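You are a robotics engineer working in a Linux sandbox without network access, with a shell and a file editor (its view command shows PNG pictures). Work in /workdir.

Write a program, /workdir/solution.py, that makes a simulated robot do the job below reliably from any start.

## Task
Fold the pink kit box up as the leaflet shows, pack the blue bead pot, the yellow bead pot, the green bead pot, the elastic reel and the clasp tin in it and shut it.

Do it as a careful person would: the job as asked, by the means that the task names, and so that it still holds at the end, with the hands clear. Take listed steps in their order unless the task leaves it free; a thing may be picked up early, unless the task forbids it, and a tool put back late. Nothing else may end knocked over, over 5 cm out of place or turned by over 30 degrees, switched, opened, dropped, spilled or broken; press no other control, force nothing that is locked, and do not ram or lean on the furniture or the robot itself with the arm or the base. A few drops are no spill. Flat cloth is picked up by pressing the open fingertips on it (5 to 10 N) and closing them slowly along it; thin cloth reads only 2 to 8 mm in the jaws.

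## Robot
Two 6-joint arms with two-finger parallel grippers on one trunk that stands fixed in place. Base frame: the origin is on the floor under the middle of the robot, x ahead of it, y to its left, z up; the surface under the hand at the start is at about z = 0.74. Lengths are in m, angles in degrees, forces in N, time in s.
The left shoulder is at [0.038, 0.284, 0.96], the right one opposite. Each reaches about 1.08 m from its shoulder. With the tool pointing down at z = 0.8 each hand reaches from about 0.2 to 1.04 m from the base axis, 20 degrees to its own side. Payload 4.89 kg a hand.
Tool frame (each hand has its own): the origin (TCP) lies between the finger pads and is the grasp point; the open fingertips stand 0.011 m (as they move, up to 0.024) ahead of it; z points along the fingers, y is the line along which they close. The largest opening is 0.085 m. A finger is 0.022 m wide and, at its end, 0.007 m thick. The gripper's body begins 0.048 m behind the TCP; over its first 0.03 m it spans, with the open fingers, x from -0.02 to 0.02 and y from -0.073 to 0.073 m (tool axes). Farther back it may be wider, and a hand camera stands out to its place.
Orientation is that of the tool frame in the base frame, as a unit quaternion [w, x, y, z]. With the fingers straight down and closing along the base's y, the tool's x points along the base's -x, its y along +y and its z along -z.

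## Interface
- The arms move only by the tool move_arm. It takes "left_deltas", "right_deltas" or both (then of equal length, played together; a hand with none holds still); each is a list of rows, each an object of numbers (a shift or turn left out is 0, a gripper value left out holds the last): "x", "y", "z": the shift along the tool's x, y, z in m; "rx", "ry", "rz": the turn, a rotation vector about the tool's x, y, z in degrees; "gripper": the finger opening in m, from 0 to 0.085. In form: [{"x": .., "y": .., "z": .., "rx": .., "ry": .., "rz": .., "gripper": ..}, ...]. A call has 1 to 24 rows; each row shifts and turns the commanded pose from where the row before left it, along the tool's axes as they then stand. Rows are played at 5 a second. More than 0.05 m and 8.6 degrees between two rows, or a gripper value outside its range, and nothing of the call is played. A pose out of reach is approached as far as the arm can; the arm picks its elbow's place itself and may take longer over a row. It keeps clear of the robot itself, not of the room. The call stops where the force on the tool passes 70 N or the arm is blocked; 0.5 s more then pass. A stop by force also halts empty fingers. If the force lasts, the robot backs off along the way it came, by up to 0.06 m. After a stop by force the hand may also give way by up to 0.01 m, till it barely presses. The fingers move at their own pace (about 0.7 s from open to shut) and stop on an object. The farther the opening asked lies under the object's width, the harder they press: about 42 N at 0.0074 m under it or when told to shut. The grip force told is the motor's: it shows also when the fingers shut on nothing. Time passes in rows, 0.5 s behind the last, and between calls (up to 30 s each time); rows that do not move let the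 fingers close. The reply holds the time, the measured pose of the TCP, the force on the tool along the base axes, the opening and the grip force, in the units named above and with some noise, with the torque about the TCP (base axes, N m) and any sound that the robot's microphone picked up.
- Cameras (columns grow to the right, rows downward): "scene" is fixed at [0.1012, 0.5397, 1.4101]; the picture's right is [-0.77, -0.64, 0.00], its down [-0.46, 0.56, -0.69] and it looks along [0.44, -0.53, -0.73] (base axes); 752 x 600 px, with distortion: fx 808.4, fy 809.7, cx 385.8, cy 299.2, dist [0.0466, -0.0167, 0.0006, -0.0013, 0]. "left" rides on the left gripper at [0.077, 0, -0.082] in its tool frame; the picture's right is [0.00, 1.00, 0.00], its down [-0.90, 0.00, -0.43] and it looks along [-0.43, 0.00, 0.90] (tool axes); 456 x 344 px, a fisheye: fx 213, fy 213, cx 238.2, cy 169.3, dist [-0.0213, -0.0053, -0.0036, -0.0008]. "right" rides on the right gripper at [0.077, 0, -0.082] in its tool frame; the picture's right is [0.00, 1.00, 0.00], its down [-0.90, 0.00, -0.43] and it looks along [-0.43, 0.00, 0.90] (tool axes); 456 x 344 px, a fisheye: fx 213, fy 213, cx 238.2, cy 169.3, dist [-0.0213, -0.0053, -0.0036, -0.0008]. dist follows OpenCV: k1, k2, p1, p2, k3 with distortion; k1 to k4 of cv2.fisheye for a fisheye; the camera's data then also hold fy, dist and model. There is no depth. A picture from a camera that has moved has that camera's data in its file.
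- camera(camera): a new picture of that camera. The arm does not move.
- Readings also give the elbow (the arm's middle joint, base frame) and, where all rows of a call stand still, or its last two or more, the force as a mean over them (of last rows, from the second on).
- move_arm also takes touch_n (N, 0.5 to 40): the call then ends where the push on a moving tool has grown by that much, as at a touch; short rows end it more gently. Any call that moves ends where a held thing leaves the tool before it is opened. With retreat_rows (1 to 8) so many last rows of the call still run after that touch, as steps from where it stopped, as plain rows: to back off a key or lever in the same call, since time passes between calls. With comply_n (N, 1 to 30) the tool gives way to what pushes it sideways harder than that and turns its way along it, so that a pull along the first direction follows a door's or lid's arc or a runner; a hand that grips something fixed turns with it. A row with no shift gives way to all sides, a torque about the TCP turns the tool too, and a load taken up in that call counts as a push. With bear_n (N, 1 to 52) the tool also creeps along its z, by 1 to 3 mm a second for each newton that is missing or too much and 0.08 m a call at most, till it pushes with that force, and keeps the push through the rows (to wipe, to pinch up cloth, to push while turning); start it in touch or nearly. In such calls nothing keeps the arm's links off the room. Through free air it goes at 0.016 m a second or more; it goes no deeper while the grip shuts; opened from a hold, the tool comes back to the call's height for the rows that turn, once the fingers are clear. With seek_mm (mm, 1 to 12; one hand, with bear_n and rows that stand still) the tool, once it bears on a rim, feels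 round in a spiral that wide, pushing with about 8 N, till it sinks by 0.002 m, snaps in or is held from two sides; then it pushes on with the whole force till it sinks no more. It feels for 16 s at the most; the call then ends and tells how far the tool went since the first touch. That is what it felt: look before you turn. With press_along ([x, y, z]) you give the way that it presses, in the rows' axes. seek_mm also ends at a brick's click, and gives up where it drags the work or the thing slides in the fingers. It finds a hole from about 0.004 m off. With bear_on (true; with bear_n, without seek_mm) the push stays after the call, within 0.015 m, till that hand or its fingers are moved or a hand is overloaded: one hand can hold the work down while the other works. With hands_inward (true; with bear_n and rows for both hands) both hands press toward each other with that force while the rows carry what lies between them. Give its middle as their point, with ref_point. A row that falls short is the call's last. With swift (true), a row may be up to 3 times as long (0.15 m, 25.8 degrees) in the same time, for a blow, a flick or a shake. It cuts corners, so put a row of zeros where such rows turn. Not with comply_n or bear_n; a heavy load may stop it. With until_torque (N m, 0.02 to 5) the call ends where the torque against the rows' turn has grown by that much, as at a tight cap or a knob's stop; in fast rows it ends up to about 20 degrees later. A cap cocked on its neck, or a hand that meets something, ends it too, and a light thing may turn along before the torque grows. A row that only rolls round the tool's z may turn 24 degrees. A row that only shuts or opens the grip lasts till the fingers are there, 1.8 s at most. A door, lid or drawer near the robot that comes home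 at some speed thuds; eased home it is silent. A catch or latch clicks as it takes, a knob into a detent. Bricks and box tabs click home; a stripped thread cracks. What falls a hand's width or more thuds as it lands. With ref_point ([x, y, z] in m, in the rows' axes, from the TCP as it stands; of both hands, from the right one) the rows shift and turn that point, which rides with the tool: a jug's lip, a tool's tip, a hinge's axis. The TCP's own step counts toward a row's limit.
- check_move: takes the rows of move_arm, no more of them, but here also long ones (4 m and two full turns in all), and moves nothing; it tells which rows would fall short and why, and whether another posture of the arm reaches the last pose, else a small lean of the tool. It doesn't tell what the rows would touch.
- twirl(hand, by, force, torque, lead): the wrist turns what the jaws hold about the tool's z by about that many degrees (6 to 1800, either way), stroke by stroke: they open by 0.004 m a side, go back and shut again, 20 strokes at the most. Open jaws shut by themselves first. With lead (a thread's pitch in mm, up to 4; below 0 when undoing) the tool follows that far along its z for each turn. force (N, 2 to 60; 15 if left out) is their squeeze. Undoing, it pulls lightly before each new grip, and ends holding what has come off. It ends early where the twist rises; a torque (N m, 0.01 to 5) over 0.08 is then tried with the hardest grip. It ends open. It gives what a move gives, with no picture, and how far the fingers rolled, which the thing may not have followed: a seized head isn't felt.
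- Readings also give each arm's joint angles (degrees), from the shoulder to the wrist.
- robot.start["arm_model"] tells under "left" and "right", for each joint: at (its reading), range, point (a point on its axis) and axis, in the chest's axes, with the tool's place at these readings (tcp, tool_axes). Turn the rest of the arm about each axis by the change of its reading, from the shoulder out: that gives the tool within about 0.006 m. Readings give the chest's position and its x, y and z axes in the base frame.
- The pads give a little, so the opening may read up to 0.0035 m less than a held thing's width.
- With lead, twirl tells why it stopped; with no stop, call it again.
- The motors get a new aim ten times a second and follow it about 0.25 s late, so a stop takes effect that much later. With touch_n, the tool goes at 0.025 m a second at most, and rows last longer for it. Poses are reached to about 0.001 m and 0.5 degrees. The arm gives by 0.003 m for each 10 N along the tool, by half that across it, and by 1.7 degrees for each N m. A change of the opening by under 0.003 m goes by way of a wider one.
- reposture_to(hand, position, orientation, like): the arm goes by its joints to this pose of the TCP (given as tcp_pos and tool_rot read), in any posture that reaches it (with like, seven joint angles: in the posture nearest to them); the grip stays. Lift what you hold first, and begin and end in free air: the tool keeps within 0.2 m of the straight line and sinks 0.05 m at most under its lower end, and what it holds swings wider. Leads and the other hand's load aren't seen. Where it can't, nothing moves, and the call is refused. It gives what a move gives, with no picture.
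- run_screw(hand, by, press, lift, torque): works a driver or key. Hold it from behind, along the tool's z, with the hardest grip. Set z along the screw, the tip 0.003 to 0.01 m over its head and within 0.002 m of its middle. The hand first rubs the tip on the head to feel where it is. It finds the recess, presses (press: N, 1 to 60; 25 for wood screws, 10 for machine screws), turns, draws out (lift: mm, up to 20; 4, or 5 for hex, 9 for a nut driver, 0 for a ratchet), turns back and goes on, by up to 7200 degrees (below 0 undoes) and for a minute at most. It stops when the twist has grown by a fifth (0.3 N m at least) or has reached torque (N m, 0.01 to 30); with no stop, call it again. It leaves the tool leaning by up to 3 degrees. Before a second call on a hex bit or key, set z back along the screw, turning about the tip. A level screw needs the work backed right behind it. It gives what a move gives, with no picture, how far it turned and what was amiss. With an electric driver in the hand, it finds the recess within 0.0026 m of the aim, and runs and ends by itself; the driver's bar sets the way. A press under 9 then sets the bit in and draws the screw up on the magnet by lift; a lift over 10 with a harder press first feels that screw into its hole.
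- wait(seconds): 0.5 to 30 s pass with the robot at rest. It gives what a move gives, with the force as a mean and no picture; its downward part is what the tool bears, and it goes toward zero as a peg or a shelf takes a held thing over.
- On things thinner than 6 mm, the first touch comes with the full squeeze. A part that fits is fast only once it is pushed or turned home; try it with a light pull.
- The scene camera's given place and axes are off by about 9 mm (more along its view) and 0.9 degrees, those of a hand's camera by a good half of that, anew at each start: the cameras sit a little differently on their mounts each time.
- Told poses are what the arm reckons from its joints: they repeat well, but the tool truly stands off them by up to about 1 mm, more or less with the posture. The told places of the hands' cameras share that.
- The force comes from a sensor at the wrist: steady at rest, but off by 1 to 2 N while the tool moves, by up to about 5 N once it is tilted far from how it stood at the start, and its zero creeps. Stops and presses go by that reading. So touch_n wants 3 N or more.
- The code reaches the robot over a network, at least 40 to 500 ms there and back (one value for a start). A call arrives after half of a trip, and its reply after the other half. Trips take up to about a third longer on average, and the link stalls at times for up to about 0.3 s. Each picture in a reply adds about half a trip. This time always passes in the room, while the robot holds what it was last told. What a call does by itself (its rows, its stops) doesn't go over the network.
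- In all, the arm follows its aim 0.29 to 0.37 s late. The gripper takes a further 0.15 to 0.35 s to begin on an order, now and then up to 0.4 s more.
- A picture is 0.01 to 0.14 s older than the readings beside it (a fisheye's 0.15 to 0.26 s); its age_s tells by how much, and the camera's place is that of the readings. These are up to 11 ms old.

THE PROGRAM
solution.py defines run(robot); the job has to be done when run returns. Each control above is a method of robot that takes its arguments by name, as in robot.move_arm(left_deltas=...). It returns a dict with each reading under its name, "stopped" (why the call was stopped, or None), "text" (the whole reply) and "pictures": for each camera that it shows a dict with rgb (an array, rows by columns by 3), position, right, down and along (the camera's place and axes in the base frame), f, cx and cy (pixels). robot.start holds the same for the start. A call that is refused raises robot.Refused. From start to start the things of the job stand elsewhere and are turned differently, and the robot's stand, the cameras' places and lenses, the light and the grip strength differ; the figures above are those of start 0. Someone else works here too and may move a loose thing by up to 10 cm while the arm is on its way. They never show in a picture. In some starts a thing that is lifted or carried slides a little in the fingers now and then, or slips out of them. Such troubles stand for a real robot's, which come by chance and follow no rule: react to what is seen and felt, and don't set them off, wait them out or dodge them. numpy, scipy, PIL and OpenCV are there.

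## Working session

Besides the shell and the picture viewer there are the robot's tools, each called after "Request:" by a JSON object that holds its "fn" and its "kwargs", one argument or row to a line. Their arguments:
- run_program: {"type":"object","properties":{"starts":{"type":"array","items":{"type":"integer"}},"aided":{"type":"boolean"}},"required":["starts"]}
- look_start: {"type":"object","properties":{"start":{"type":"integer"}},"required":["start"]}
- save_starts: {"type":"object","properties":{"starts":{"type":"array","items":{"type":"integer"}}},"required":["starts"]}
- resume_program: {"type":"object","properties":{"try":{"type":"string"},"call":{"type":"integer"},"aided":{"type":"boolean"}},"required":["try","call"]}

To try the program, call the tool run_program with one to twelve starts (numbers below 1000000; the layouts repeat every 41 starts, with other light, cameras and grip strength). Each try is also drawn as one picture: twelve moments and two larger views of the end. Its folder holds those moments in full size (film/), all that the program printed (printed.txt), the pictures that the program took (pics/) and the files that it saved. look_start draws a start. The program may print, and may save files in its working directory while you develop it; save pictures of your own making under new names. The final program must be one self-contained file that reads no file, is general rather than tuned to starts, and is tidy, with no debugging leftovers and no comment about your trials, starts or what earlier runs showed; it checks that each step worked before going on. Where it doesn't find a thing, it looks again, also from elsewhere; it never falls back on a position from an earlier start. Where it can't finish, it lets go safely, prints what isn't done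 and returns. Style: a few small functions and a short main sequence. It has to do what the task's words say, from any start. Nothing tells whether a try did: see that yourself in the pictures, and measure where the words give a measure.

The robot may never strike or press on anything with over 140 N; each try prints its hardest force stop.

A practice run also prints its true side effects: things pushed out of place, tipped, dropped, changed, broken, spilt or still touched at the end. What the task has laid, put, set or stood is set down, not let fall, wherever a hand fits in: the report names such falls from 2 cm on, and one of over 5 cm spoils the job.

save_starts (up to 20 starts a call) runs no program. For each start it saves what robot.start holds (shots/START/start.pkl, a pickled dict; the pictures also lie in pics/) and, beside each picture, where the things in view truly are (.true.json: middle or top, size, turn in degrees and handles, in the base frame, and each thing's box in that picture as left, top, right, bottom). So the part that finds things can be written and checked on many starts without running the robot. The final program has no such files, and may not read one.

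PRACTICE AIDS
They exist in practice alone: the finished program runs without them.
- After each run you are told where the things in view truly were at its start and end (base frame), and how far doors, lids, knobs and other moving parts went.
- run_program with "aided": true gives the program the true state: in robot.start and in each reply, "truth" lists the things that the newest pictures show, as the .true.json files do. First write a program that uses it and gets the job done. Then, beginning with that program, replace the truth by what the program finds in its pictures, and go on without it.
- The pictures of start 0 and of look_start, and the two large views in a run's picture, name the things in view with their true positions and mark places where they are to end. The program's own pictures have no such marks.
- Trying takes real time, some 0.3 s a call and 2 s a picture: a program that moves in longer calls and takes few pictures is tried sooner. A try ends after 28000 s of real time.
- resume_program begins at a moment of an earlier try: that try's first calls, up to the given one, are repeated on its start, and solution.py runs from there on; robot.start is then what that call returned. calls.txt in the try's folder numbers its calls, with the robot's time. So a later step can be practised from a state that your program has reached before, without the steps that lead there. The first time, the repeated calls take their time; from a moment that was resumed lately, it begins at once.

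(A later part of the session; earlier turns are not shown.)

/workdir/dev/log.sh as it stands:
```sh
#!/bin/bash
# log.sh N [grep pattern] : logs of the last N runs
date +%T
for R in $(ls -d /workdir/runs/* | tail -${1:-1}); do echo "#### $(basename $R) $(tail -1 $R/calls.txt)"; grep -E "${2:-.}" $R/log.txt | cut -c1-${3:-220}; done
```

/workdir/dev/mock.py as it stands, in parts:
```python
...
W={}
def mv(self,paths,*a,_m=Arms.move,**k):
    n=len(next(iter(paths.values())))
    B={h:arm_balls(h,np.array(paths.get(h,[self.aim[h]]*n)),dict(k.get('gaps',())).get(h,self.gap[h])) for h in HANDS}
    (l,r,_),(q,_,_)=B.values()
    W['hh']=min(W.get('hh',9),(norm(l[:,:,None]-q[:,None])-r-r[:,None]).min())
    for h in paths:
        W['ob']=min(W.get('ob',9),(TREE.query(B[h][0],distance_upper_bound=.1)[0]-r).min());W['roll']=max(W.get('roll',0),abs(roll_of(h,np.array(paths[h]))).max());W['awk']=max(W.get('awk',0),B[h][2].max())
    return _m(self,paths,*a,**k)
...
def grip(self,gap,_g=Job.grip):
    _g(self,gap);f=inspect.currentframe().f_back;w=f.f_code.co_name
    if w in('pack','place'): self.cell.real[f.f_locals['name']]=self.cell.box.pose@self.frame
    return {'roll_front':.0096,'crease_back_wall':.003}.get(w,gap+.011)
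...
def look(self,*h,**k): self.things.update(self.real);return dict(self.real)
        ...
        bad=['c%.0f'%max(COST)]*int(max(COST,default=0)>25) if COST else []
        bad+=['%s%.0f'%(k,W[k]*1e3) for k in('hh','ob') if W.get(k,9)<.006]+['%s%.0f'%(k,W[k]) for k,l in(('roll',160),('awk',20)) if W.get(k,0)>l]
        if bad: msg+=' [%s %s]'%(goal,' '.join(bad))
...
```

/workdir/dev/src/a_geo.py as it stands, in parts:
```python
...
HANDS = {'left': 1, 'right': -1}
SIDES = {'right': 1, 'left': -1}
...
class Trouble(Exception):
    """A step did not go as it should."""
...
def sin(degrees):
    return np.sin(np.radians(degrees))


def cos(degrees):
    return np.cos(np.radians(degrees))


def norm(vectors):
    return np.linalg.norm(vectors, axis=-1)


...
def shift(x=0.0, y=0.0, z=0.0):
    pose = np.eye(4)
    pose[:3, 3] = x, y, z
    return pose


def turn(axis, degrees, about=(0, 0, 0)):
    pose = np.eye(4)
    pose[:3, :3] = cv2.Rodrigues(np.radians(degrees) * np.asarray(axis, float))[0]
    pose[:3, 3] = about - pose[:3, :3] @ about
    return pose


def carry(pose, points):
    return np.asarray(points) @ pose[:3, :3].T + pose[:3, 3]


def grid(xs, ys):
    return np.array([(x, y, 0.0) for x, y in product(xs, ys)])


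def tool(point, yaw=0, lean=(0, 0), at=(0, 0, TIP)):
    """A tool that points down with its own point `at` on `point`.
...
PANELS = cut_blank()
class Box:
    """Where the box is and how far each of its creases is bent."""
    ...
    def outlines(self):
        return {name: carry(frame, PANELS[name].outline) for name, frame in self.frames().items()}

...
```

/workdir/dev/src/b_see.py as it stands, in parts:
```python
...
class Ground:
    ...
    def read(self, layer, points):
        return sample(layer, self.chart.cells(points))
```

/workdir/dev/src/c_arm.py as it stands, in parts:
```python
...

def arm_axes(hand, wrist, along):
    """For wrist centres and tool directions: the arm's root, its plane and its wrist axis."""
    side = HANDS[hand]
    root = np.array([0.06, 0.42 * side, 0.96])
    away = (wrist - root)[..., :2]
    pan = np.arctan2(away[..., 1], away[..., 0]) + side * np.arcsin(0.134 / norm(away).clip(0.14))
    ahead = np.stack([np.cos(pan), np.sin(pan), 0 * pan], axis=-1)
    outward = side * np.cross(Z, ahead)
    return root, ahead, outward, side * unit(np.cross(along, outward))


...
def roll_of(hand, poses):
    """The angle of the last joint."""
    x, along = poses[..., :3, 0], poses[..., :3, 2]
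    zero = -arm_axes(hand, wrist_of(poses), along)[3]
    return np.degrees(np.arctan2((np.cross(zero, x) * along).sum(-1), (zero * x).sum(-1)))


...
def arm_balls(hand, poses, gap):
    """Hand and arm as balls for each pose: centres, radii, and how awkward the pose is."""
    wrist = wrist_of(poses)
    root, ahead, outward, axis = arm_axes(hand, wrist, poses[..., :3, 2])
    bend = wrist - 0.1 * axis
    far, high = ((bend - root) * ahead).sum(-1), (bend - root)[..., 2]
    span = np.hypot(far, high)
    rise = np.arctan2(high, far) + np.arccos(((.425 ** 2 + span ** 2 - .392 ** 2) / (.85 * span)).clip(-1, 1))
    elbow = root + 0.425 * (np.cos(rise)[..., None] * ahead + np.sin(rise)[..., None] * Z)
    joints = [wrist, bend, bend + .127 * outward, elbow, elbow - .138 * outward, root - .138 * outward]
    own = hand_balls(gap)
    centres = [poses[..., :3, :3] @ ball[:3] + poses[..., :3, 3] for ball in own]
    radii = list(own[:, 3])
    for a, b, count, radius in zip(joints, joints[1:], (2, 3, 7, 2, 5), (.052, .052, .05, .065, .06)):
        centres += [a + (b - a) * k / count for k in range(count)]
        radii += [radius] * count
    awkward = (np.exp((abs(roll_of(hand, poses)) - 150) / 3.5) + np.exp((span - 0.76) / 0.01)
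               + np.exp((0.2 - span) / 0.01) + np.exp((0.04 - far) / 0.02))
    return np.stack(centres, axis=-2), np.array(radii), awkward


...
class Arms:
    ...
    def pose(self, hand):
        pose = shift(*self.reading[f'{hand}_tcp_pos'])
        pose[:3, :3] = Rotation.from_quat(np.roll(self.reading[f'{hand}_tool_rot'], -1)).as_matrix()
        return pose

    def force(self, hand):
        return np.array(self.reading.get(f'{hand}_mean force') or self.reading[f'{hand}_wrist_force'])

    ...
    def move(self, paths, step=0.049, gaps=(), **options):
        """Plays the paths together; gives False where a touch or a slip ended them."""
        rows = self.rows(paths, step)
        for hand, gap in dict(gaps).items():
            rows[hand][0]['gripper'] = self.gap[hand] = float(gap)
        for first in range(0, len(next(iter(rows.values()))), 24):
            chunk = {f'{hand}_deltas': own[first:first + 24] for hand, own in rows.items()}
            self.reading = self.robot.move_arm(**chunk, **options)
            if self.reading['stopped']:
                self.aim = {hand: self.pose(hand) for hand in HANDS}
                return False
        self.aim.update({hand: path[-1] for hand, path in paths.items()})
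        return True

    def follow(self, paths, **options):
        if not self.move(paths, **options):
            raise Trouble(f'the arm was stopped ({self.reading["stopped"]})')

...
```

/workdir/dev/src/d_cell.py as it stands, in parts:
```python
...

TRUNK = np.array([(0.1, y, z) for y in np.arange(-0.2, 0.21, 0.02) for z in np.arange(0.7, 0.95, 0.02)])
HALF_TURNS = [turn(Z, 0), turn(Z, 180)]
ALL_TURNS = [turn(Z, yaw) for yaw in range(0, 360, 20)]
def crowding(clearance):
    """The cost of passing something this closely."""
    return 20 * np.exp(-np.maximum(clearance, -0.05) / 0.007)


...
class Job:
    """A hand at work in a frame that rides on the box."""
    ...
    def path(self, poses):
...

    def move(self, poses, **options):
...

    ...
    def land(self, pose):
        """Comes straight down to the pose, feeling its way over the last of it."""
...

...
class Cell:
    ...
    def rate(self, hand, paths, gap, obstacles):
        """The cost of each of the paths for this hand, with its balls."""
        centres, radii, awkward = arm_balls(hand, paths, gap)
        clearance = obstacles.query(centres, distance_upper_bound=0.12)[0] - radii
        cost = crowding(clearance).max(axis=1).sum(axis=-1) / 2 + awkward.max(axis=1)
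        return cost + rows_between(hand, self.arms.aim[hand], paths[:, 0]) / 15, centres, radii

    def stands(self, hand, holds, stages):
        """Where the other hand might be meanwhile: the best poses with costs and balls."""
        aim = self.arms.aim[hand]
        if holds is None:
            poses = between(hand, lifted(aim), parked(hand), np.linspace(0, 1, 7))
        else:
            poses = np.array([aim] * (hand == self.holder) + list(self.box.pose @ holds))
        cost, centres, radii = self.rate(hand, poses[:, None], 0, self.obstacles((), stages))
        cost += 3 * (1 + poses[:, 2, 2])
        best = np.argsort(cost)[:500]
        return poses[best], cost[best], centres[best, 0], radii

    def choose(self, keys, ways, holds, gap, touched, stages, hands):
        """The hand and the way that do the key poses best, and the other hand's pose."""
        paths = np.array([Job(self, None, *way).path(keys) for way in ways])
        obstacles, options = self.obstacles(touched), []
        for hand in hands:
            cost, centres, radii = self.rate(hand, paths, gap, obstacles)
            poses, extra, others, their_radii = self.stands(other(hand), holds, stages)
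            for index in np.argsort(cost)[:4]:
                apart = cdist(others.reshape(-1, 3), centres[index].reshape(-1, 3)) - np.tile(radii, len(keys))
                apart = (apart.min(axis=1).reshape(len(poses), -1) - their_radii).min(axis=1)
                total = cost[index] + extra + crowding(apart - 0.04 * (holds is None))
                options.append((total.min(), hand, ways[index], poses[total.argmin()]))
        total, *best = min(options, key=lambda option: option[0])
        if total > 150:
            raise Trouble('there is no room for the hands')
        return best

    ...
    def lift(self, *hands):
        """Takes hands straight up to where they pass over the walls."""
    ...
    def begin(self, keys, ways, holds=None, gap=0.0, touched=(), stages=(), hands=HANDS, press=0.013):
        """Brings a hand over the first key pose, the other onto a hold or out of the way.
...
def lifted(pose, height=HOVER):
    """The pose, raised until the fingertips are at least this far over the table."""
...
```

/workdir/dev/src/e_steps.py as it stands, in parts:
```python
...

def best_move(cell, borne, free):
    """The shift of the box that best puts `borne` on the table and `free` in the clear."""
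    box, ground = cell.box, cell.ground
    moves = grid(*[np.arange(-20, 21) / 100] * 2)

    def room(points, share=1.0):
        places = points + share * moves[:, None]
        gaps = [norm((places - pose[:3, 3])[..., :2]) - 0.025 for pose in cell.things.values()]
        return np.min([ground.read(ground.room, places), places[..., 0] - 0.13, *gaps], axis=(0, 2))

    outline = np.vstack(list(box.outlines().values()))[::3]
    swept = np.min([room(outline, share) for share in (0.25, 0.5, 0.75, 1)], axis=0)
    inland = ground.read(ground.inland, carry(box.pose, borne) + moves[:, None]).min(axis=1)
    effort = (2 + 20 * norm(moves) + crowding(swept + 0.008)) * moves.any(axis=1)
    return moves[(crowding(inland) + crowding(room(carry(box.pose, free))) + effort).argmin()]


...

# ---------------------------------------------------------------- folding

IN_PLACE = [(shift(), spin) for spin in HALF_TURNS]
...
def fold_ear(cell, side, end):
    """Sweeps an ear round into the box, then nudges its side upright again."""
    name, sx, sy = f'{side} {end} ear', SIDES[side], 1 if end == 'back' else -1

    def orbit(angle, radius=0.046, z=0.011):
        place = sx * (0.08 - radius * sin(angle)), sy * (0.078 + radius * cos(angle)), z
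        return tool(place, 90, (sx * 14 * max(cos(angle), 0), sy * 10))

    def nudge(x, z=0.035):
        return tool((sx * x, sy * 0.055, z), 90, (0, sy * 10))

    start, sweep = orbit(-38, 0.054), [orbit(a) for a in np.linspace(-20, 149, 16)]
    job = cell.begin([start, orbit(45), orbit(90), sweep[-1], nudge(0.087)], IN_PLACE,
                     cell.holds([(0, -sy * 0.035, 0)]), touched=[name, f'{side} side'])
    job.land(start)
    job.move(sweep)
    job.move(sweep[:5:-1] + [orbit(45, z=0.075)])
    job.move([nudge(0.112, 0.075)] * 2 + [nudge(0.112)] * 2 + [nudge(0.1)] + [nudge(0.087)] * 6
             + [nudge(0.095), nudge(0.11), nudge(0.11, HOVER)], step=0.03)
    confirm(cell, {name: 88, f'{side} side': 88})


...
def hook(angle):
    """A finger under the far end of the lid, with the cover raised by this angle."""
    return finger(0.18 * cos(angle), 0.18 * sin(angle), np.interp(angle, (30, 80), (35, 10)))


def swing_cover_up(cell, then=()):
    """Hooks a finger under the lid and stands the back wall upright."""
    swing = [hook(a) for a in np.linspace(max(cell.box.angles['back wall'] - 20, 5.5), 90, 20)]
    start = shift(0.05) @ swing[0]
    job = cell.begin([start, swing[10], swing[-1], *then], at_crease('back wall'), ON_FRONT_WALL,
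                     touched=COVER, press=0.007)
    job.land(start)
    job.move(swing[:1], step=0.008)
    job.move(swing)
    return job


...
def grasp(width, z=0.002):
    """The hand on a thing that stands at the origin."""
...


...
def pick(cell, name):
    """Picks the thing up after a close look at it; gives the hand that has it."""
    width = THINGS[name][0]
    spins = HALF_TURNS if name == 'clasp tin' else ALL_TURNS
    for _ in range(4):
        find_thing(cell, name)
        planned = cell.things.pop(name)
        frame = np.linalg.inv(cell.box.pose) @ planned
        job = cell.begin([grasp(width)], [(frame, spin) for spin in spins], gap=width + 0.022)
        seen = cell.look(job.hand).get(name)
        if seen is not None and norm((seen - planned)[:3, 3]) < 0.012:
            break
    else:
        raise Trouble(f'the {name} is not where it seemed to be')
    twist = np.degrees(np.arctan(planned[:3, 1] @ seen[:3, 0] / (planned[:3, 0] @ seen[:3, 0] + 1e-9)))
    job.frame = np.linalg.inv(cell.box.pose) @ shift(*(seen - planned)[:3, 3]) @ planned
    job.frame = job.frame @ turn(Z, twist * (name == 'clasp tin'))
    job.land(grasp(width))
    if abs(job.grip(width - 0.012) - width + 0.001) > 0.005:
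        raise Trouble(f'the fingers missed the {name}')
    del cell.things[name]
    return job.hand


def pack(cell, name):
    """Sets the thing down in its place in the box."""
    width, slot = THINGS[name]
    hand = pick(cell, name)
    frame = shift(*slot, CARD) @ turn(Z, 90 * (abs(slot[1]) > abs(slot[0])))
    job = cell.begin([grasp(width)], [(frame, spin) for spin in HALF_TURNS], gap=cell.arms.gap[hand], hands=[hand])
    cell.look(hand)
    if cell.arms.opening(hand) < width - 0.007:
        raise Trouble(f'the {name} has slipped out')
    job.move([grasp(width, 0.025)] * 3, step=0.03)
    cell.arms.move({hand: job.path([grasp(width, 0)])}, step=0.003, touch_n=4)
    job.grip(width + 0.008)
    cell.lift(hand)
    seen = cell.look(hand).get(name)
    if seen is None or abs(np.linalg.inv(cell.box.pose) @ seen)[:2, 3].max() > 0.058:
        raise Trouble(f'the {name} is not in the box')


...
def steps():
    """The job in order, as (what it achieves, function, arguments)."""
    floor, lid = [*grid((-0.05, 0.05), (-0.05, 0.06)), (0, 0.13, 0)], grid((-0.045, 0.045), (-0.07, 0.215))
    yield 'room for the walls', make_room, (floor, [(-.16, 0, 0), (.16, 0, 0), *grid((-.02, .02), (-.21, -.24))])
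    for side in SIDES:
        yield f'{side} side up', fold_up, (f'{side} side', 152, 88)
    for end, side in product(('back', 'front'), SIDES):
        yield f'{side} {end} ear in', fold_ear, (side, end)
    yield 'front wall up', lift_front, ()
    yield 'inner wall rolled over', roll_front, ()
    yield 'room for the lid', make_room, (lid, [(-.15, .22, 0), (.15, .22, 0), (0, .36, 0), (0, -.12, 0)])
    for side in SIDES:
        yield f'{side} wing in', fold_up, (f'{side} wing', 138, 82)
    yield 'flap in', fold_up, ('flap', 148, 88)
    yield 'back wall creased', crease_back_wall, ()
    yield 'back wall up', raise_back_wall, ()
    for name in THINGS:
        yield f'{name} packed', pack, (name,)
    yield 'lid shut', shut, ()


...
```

Request:
{"fn": "run_program", "kwargs": {
  "starts": [32],
  "aided": true
}}

```text
start 32: the program ran to its end; ended at 5 s after 25 calls; force stops 0; side effects: none; picture: runs/041_start32/film.png
truly, at the start (base frame, m): pink kit box middle [0.425, 0.013, 0.741], turned -179.0 degrees; bead pot middle [0.56, 0.255, 0.748], turned 164.0 degrees; pink kit box inside top [0.425, 0.011, 0.743], turned -179.0 degrees; bead pot middle [0.601, 0.151, 0.748], turned -125.0 degrees; bead pot middle [0.597, 0.046, 0.748], turned 159.0 degrees; elastic reel middle [0.632, -0.039, 0.748], turned -80.0 degrees; clasp tin middle [0.632, -0.172, 0.748], turned 91.0 degrees; leaflet middle [0.784, 0.071, 0.873], turned -89.0 degrees; pink kit box left lid wing middle [0.519, -0.197, 0.741], turned to 0.0 degrees (shut 90.0, open 0.0); pink kit box left back ear middle [0.528, -0.092, 0.741], turned to 0.0 degrees (shut 90.0, open 0.0); pink kit box left front ear middle [0.525, 0.122, 0.741], turned to -0.0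 degrees (shut 90.0, open 0.0); pink kit box lid middle [0.427, -0.195, 0.741], turned to -0.0 degrees (shut 90.0, open 0.0); pink kit box left side middle [0.527, 0.014, 0.741], turned to -0.0 degrees (shut 90.0, open 0.0); pink kit box back wall middle [0.426, -0.094, 0.741], turned to -0.0 degrees (shut 90.0, open 0.0); orange t-shirt middle [0.487, 0.474, 0.77], its own corners (two of the hem, then the upper outer ends) [[0.505, 0.467, 0.745], [0.471, 0.525, 0.745], [0.449, 0.561, 0.749], [0.553, 0.401, 0.745]], the middle of its top edge [0.487, 0.589, 0.745], 24% lying open; pink kit box lid flap middle [0.429, -0.292, 0.741], turned to -0.0 degrees (shut 90.0, open 0.0)
truly, at the end (base frame, m): pink kit box middle [0.425, 0.013, 0.741], turned -179.0 degrees; bead pot middle [0.56, 0.255, 0.748], turned 164.0 degrees; pink kit box inside top [0.425, 0.011, 0.743], turned -179.0 degrees; bead pot middle [0.601, 0.151, 0.748], turned -125.0 degrees; bead pot middle [0.597, 0.046, 0.748], turned 159.0 degrees; elastic reel middle [0.632, -0.039, 0.748], turned -80.0 degrees; clasp tin middle [0.632, -0.172, 0.748], turned 91.0 degrees; leaflet middle [0.784, 0.071, 0.873], turned -89.0 degrees; pink kit box left lid wing middle [0.519, -0.197, 0.741], turned to 0.0 degrees (shut 90.0, open 0.0); pink kit box left back ear middle [0.528, -0.092, 0.741], turned to 0.0 degrees (shut 90.0, open 0.0); pink kit box left front ear middle [0.525, 0.122, 0.741], turned to -0.0 degrees (shut 90.0, open 0.0); pink kit box lid middle [0.427, -0.195, 0.741], turned to -0.0 degrees (shut 90.0, open 0.0); pink kit box left side middle [0.527, 0.014, 0.741], turned to -0.0 degrees (shut 90.0, open 0.0); pink kit box back wall middle [0.426, -0.094, 0.741], turned to -0.0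 degrees (shut 90.0, open 0.0); orange t-shirt middle [0.487, 0.474, 0.77], its own corners (two of the hem, then the upper outer ends) [[0.505, 0.467, 0.745], [0.471, 0.525, 0.745], [0.449, 0.561, 0.749], [0.553, 0.401, 0.745]], the middle of its top edge [0.487, 0.589, 0.745], 24% lying open; pink kit box lid flap middle [0.429, -0.292, 0.741], turned to -0.0 degrees (shut 90.0, open 0.0)
truly, parts that move: pink kit box left lid wing turns from 90 (shut) to 0 (open) degrees: 0 at the start, 0 to 0 on the way, 0 at the end; pink kit box left back ear turns from 90 (shut) to 0 (open) degrees: 0 at the start, 0 to 0 on the way, 0 at the end; pink kit box left front ear turns from 90 (shut) to 0 (open) degrees: -0 at the start, -0 to -0 on the way, -0 at the end; pink kit box lid turns from 90 (shut) to 0 (open) degrees: -0 at the start, -0 to -0 on the way, -0 at the end; pink kit box left side turns from 90 (shut) to 0 (open) degrees: -0 at the start, -0 to -0 on the way, -0 at the end; pink kit box back wall turns from 90 (shut) to 0 (open) degrees: -0 at the start, -0 to -0 on the way, -0 at the end; pink kit box lid flap turns from 90 (shut) to 0 (open) degrees: -0 at the start, -0 to -0 on the way, -0 at the end
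```

```bash
cd /workdir; bash dev/log.sh 1 . 200
```

```text
14:01:06
#### 041_start32 25 4.6 s check_move
(0, 0) 180 0 right hand would fall short: row 16, 17, 18, 19, 20, 21, 22, 23 (row 16: the arm would meet the robot's body; short by 0.019 m and 0.0 degrees; no clear posture reaches the last pose from
(0, 0) 180 -0.1 right hand would fall short: row 16, 17, 18, 19, 20, 21, 22, 23 (row 16: the arm would meet the robot's body; short by 0.019 m and 0.0 degrees; no clear posture reaches the last pose f
(0, 0) 180 -0.2 right hand would fall short: row 13, 14, 15, 16, 17, 18, 19, 20, 21, 22, 23 (row 13: the arm would meet the robot's body; short by 0.005 m and 0.0 degrees; no clear posture reaches the
(0, 0) 180 -0.3 right hand would fall short: row 9, 10, 11, 12, 13, 14, 15, 16, 17, 18, 19, 20, 21, 22, 23 (row 9: the arm would meet the robot's body; short by 0.007 m and 0.0 degrees; no clear postu
(0, 0) 180 -0.4 right hand would fall short: row 8, 9, 10, 11, 12, 13, 14, 15, 16, 17, 18, 19, 20, 21, 22, 23 (row 8: the arm would meet the robot's body; short by 0.014 m and 0.0 degrees; no clear po
(0, 0) 270 0 right hand would fall short: row 13, 14, 15, 16, 17, 18, 19, 20, 21, 22, 23 (row 13: the arm would meet the robot's body; short by 0.016 m and 0.0 degrees; no clear posture reaches the la
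(0, 0) 270 -0.1 right hand would fall short: row 13, 14, 15, 16, 17, 18, 19, 20, 21, 22, 23 (row 13: the arm would meet the robot's body; short by 0.016 m and 0.0 degrees; no clear posture reaches the
(0, 0) 270 -0.2 right hand would fall short: row 13, 14, 15, 16, 17, 18, 19, 20, 21, 22, 23 (row 13: the arm would meet the robot's body; short by 0.016 m and 0.0 degrees; no clear posture reaches the
(0, 0) 270 -0.3 right hand would fall short: row 9, 10, 11, 12, 13, 14, 15, 16, 17, 18, 19, 20, 21, 22, 23 (row 9: the arm would meet the robot's body; short by 0.007 m and 0.0 degrees; no clear postu
(0, 0) 270 -0.4 right hand would fall short: row 8, 9, 10, 11, 12, 13, 14, 15, 16, 17, 18, 19, 20, 21, 22, 23 (row 8: the arm would meet the robot's body; short by 0.014 m and 0.0 degrees; no clear po
(0, 0) 90 0 right hand would fall short: row 13, 14, 15, 16, 17, 18, 19, 20, 21, 22, 23 (row 13: the arm would meet the robot's body; short by 0.016 m and 0.0 degrees; no clear posture reaches the las
(0, 0) 90 -0.1 right hand would fall short: row 13, 14, 15, 16, 17, 18, 19, 20, 21, 22, 23 (row 13: the arm would meet the robot's body; short by 0.016 m and 0.0 degrees; no clear posture reaches the 
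(0, 0) 90 -0.2 right hand would fall short: row 13, 14, 15, 16, 17, 18, 19, 20, 21, 22, 23 (row 13: the arm would meet the robot's body; short by 0.016 m and 0.0 degrees; no clear posture reaches the 
(0, 0) 90 -0.3 right hand would fall short: row 9, 10, 11, 12, 13, 14, 15, 16, 17, 18, 19, 20, 21, 22, 23 (row 9: the arm would meet the robot's body; short by 0.007 m and 0.0 degrees; no clear postur
(0, 0) 90 -0.4 right hand would fall short: row 8, 9, 10, 11, 12, 13, 14, 15, 16, 17, 18, 19, 20, 21, 22, 23 (row 8: the arm would meet the robot's body; short by 0.014 m and 0.0 degrees; no clear pos
(-5, -20) 255 0 right hand would fall short: row 12, 13, 14, 15, 16, 17, 18, 19, 20, 21, 22, 23 (row 12: the arm would meet the robot's body; short by 0.005 m and 0.0 degrees; no clear posture reaches
(-5, -20) 255 -0.1 right hand would fall short: row 12, 13, 14, 15, 16, 17, 18, 19, 20, 21, 22, 23 (row 12: the arm would meet the robot's body; short by 0.01 m and 0.0 degrees; no clear posture reach
(-5, -20) 255 -0.2 right hand would fall short: row 8, 9, 10, 11, 12, 13, 14, 15, 16, 17, 18, 19, 20, 21, 22, 23 (row 8: the arm would meet the robot's body; short by 0.014 m and 0.0 degrees; no clear
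(-5, -20) 255 -0.3 right hand would fall short: row 7, 8, 9, 10, 11, 12, 13, 14, 15, 16, 17, 18, 19, 20, 21, 22, 23 (row 7: the arm would meet the robot's body; short by 0.019 m and 0.0 degrees; no cl
(-5, -20) 255 -0.4 right hand would fall short: row 7, 8, 9, 10, 11, 12, 13, 14, 15, 16, 17, 18, 19, 20, 21, 22, 23 (row 7: the arm would meet the robot's body; short by 0.01 m and 0.0 degrees; no cle
(-20, 0) 270 0 right hand would fall short: row 12, 13, 14, 15, 16, 17, 18, 19, 20, 21, 22, 23 (row 12: the arm would meet the robot's body; short by 0.021 m and 0.0 degrees; no clear posture reaches 
(-20, 0) 270 -0.1 right hand would fall short: row 12, 13, 14, 15, 16, 17, 18, 19, 20, 21, 22, 23 (row 12: the arm would meet the robot's body; short by 0.021 m and 0.0 degrees; no clear posture reach
(-20, 0) 270 -0.2 right hand would fall short: row 8, 9, 10, 11, 12, 13, 14, 15, 16, 17, 18, 19, 20, 21, 22, 23 (row 8: the arm would meet the robot's body; short by 0.006 m and 0.0 degrees; no clear 
(-20, 0) 270 -0.3 right hand would fall short: row 4, 5, 6, 7, 8, 9, 10, 11, 12, 13, 14, 15, 16, 17, 18, 19, 20, 21, 22, 23 (row 4: the arm would meet the robot's body; short by 0.004 m and 0.0 degree
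(-20, 0) 270 -0.4 right hand would fall short: row 3, 4, 5, 6, 7, 8, 9, 10, 11, 12, 13, 14, 15, 16, 17, 18, 19, 20, 21, 22, 23 (row 3: the arm would meet the robot's body; short by 0.011 m and 0.0 deg
```

```bash
cd /workdir; python3 - <<'EOF'
p='/workdir/dev/src/c_arm.py';s=open(p).read()
s=s.replace('''    root = np.array([0.06, 0.42 * side, 0.96])
''','''    root = ARM_ROOT * (1, side, 1)
''')
s=s.replace('''def arm_axes(hand, wrist, along):''','''ARM_ROOT = np.array([0.06, 0.42, 0.96])


def arm_axes(hand, wrist, along):''')
s=s.replace('''    awkward = (np.exp((abs(roll_of(hand, poses)) - 150) / 3.5) + np.exp((span - 0.76) / 0.01)
               + np.exp((0.2 - span) / 0.01) + np.exp((0.04 - far) / 0.02))
    return np.stack(centres, axis=-2), np.array(radii), awkward''','''    from_trunk = poses[..., 0, 3] - 0.06 * (poses[..., 0, 2] + abs(poses[..., 0, 1])) - 0.185
    spare = np.min([(168 - abs(roll_of(hand, poses))) / 600, 0.8 - span, span - 0.16, far - 0.06, from_trunk], axis=0)
    return np.stack(centres, axis=-2), np.array(radii), spare''')
s=s.replace("centres, radii, and how awkward the pose is.","centres, radii, and the reach to spare.")
s=s.replace('''        self.aim.update({hand: path[-1] for hand, path in paths.items()})
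        return True
''','''        self.aim.update({hand: path[-1] for hand, path in paths.items()})
        short = [hand for hand in paths
                 if norm((self.pose(hand) - self.aim[hand])[:3, 3]) > 0.005 + norm(self.force(hand)) / 1500]
        self.aim.update({hand: self.pose(hand) for hand in short})
        return not short
''')
s=s.replace("gives False where a touch or a slip ended them.","gives False where the hands did not get to their ends.")
s=s.replace("""raise Trouble(f'the arm was stopped ({self.reading["stopped"]})')""","""raise Trouble(self.reading['stopped'] or 'the arm does not reach that far')""")
open(p,'w').write(s)

p='/workdir/dev/src/d_cell.py';s=open(p).read()
s=s.replace("TRUNK = np.array([(0.1, y, z)","TRUNK = np.array([(0.125, y, z)")
s=s.replace('''        centres, radii, awkward = arm_balls(hand, paths, gap)
''','''        centres, radii, spare = arm_balls(hand, paths, gap)
''')
s=s.replace("/ 2 + awkward.max(axis=1)\n","/ 2 + crowding(1.5 * spare.min(axis=1))\n        cost += 4 * (1 + paths[:, 0, 2, 2])\n")
s=s.replace("        cost += 3 * (1 + poses[:, 2, 2])\n","")
s=s.replace('''        paths = np.array([Job(self, None, *way).path(keys) for way in ways])
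''','''        paths = [Job(self, None, *way).path(keys) for way in ways]
        paths = np.array([[lifted(path[0]), *path, lifted(path[-1])] for path in paths])
''')
s=s.replace("np.tile(radii, len(keys))","np.tile(radii, len(keys) + 2)")
open(p,'w').write(s)

p='/workdir/dev/src/e_steps.py';s=open(p).read()
a=s.index('def best_move');b=s.index('# ---------------------------------------------------------------- folding')
s=s[:a]+'''def best_move(cell, borne, free, turns):
    """The (x, y, turn) of the box that best puts `borne` on the table and `free` in the clear."""
    box, ground = cell.box, cell.ground
    moves = np.array(list(product(np.arange(-12, 13) / 100, np.arange(-20, 13) / 100, turns)))

    def moved(points, share=1.0):
        (x, y, yaw), (u, v, _) = share * moves.T[..., None], np.transpose(points)
        x, y = x + u * cos(yaw) - v * sin(yaw), y + u * sin(yaw) + v * cos(yaw)
        return carry(box.pose, np.stack([x, y, 0 * x], axis=-1))[..., :2]

    def room(places):
        gaps = [norm(places - pose[:2, 3]) - 0.025 for pose in cell.things.values()]
        return np.min([ground.read(ground.room, places), places[..., 0] - 0.14, *gaps], axis=(0, 2))

    outline = np.vstack(list(Box(shift(), box.angles).outlines().values()))[::3]
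    swept = np.min([room(moved(outline, share)) for share in (0.25, 0.5, 0.75, 1)], axis=0)
    effort = (2 + norm(moves * (20, 20, 0.08)) + crowding(swept + 0.005)) * moves.any(axis=1)
    places = moved(free)
    reach = np.minimum(norm(abs(places) - ARM_ROOT[:2]) - 0.275, places[..., 0] - 0.17).min(axis=1)
    inland = ground.read(ground.inland, moved(borne)).min(axis=1)
    return moves[(crowding(np.array([inland, room(places), reach])).sum(axis=0) + effort).argmin()]


def make_room(cell, borne, free):
    """Slides the box to where the next folds can be made: by its front wall, or under a fingertip."""
    walled = cell.box.angles['inner wall'] > 45
    x, y, yaw = best_move(cell, borne, free, range(-20, 21, 5) if walled else [0])
    if not (x or y or yaw):
        return
    slide = [shift(x * share, y * share) @ turn(Z, yaw * share) for share in (0, 0, 0.25, 0.5, 0.75, 1, 1)]
    start = tool((0, -0.078, 0.028)) if walled else tool((0, 0.03, 0.005))
    job = cell.begin([start, slide[-1] @ start], IN_PLACE, gap=0.035 * walled, touched=PANELS)
    cell.look(job.hand)
    job.land(start)
    if walled:
        job.grip(0)
    job.move([pose @ shift(z=-0.006 * (not walled)) @ start for pose in slide], step=0.008)
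    if walled:
        job.grip(0.035)
    cell.box.pose = cell.box.pose @ slide[-1]
    cell.lift(job.hand)
    cell.look(*HANDS)


'''+s[b:]
s=s.replace("job = cell.begin([start, orbit(45), orbit(90), sweep[-1], nudge(0.087)], IN_PLACE,","ways = [(shift(), turn(Z, spin)) for spin in (0, 90, 180, 270)]\n    job = cell.begin([start, orbit(45), orbit(90), sweep[-1], nudge(0.087), nudge(0.112)], ways,")
s=s.replace("np.interp(angle, (30, 80), (35, 10))","np.interp(angle, (25, 80), (28, 10))")
s=s.replace('''    spins = HALF_TURNS if name == 'clasp tin' else ALL_TURNS
''','''    yaws = range(0, 360, 180 if name == 'clasp tin' else 20)
    tilts = [shift(z=-0.011 * abs(sin(tilt))) @ turn(Y, tilt, 0.022 * Z) for tilt in (0, -18, 18, -33, 33)]
''')
s=s.replace("job = cell.begin([grasp(width)], [(frame, spin) for spin in spins], gap=width + 0.022)","ways = [(frame @ turn(Z, yaw), tilt) for yaw in yaws for tilt in tilts]\n        job = cell.begin([grasp(width)], ways, gap=width + 0.022)\n        aim = cell.box.pose @ job.frame")
s=s.replace("shift(*(seen - planned)[:3, 3]) @ planned","shift(*(seen - planned)[:3, 3]) @ aim")
s=s.replace("    return job.hand\n","    return job\n").replace("; gives the hand that has it.",".")
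s=s.replace("    hand = pick(cell, name)\n","    job = pick(cell, name)\n    hand = job.hand\n")
s=s.replace("[(frame, spin) for spin in HALF_TURNS], gap=cell","[(frame @ half, job.spin) for half in HALF_TURNS], gap=cell")
a=s.index('    floor, lid =');b=s.index('    for side in SIDES:\n        yield f\'{side} side up')
s=s[:a]+'''    floor = [*grid((-0.05, 0.05), (-0.05, 0.06)), (0, -0.09, 0), (0, 0.13, 0)]
    yield 'room for the walls', make_room, (floor, [(-.16, 0, 0), (.16, 0, 0), *grid((-.02, .02), (-.21, -.24))])
'''+s[b:]
s=s.replace("yield 'room for the lid', make_room, (lid, [(-.15, .22, 0), (.15, .22, 0), (0, .36, 0), (0, -.12, 0)])","yield 'room for the wings', make_room, ([*floor, *grid((-.04, .04), [.2])], grid((-.145, .145), [.22]))")
s=s.replace("    yield 'flap in'","    yield 'room for the lid', make_room, ([*floor, (0, .18, 0)], grid([0], (-.12, .36, .43)))\n    yield 'flap in'")
open(p,'w').write(s)
p='/workdir/dev/mock.py';s=open(p).read()
s=s.replace("W['awk']=max(W.get('awk',0),B[h][2].max())","W['sp']=min(W.get('sp',9),B[h][2].min()+.006)").replace("for k in('hh','ob')","for k in('hh','ob','sp')").replace("(('roll',160),('awk',20))","(('roll',163),)")
open(p,'w').write(s)
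EOF
sed -i '/^ALL_TURNS/d' dev/src/d_cell.py
cat > dev/mockall.sh <<'EOF'
export OMP_NUM_THREADS=1; cd /workdir; (python3 dev/mock.py $(seq 0 19) > /tmp/a.txt 2>&1 & python3 dev/mock.py $(seq 20 39) > /tmp/b.txt 2>&1; wait); cat /tmp/a.txt /tmp/b.txt | sed 's/ cpu [0-9]*//; s/ bead pot packed//g; s/right /R/g; s/left /L/g'
EOF
bash dev/mockall.sh
```

```text
Traceback (most recent call last):
  File "/workdir/dev/mock.py", line 64, in <module>
    try: f(cell,*a)
         ~^^^^^^^^^
  File "<string>", line 843, in make_room
  File "<string>", line 733, in begin
  File "/workdir/dev/mock.py", line 50, in choose
    hand,way,stand=_c(self,*a);S=np.linalg.inv(self.box.pose)@stand
                   ~~^^^^^^^^^
  File "<string>", line 668, in choose
  File "<string>", line 640, in obstacles
  File "<string>", line 160, in raised
ValueError: need at least one array to concatenate
Traceback (most recent call last):
  File "/workdir/dev/mock.py", line 64, in <module>
    try: f(cell,*a)
         ~^^^^^^^^^
  File "<string>", line 843, in make_room
  File "<string>", line 733, in begin
  File "/workdir/dev/mock.py", line 50, in choose
    hand,way,stand=_c(self,*a);S=np.linalg.inv(self.box.pose)@stand
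                   ~~^^^^^^^^^
  File "<string>", line 668, in choose
  File "<string>", line 640, in obstacles
  File "<string>", line 160, in raised
ValueError: need at least one array to concatenate
```

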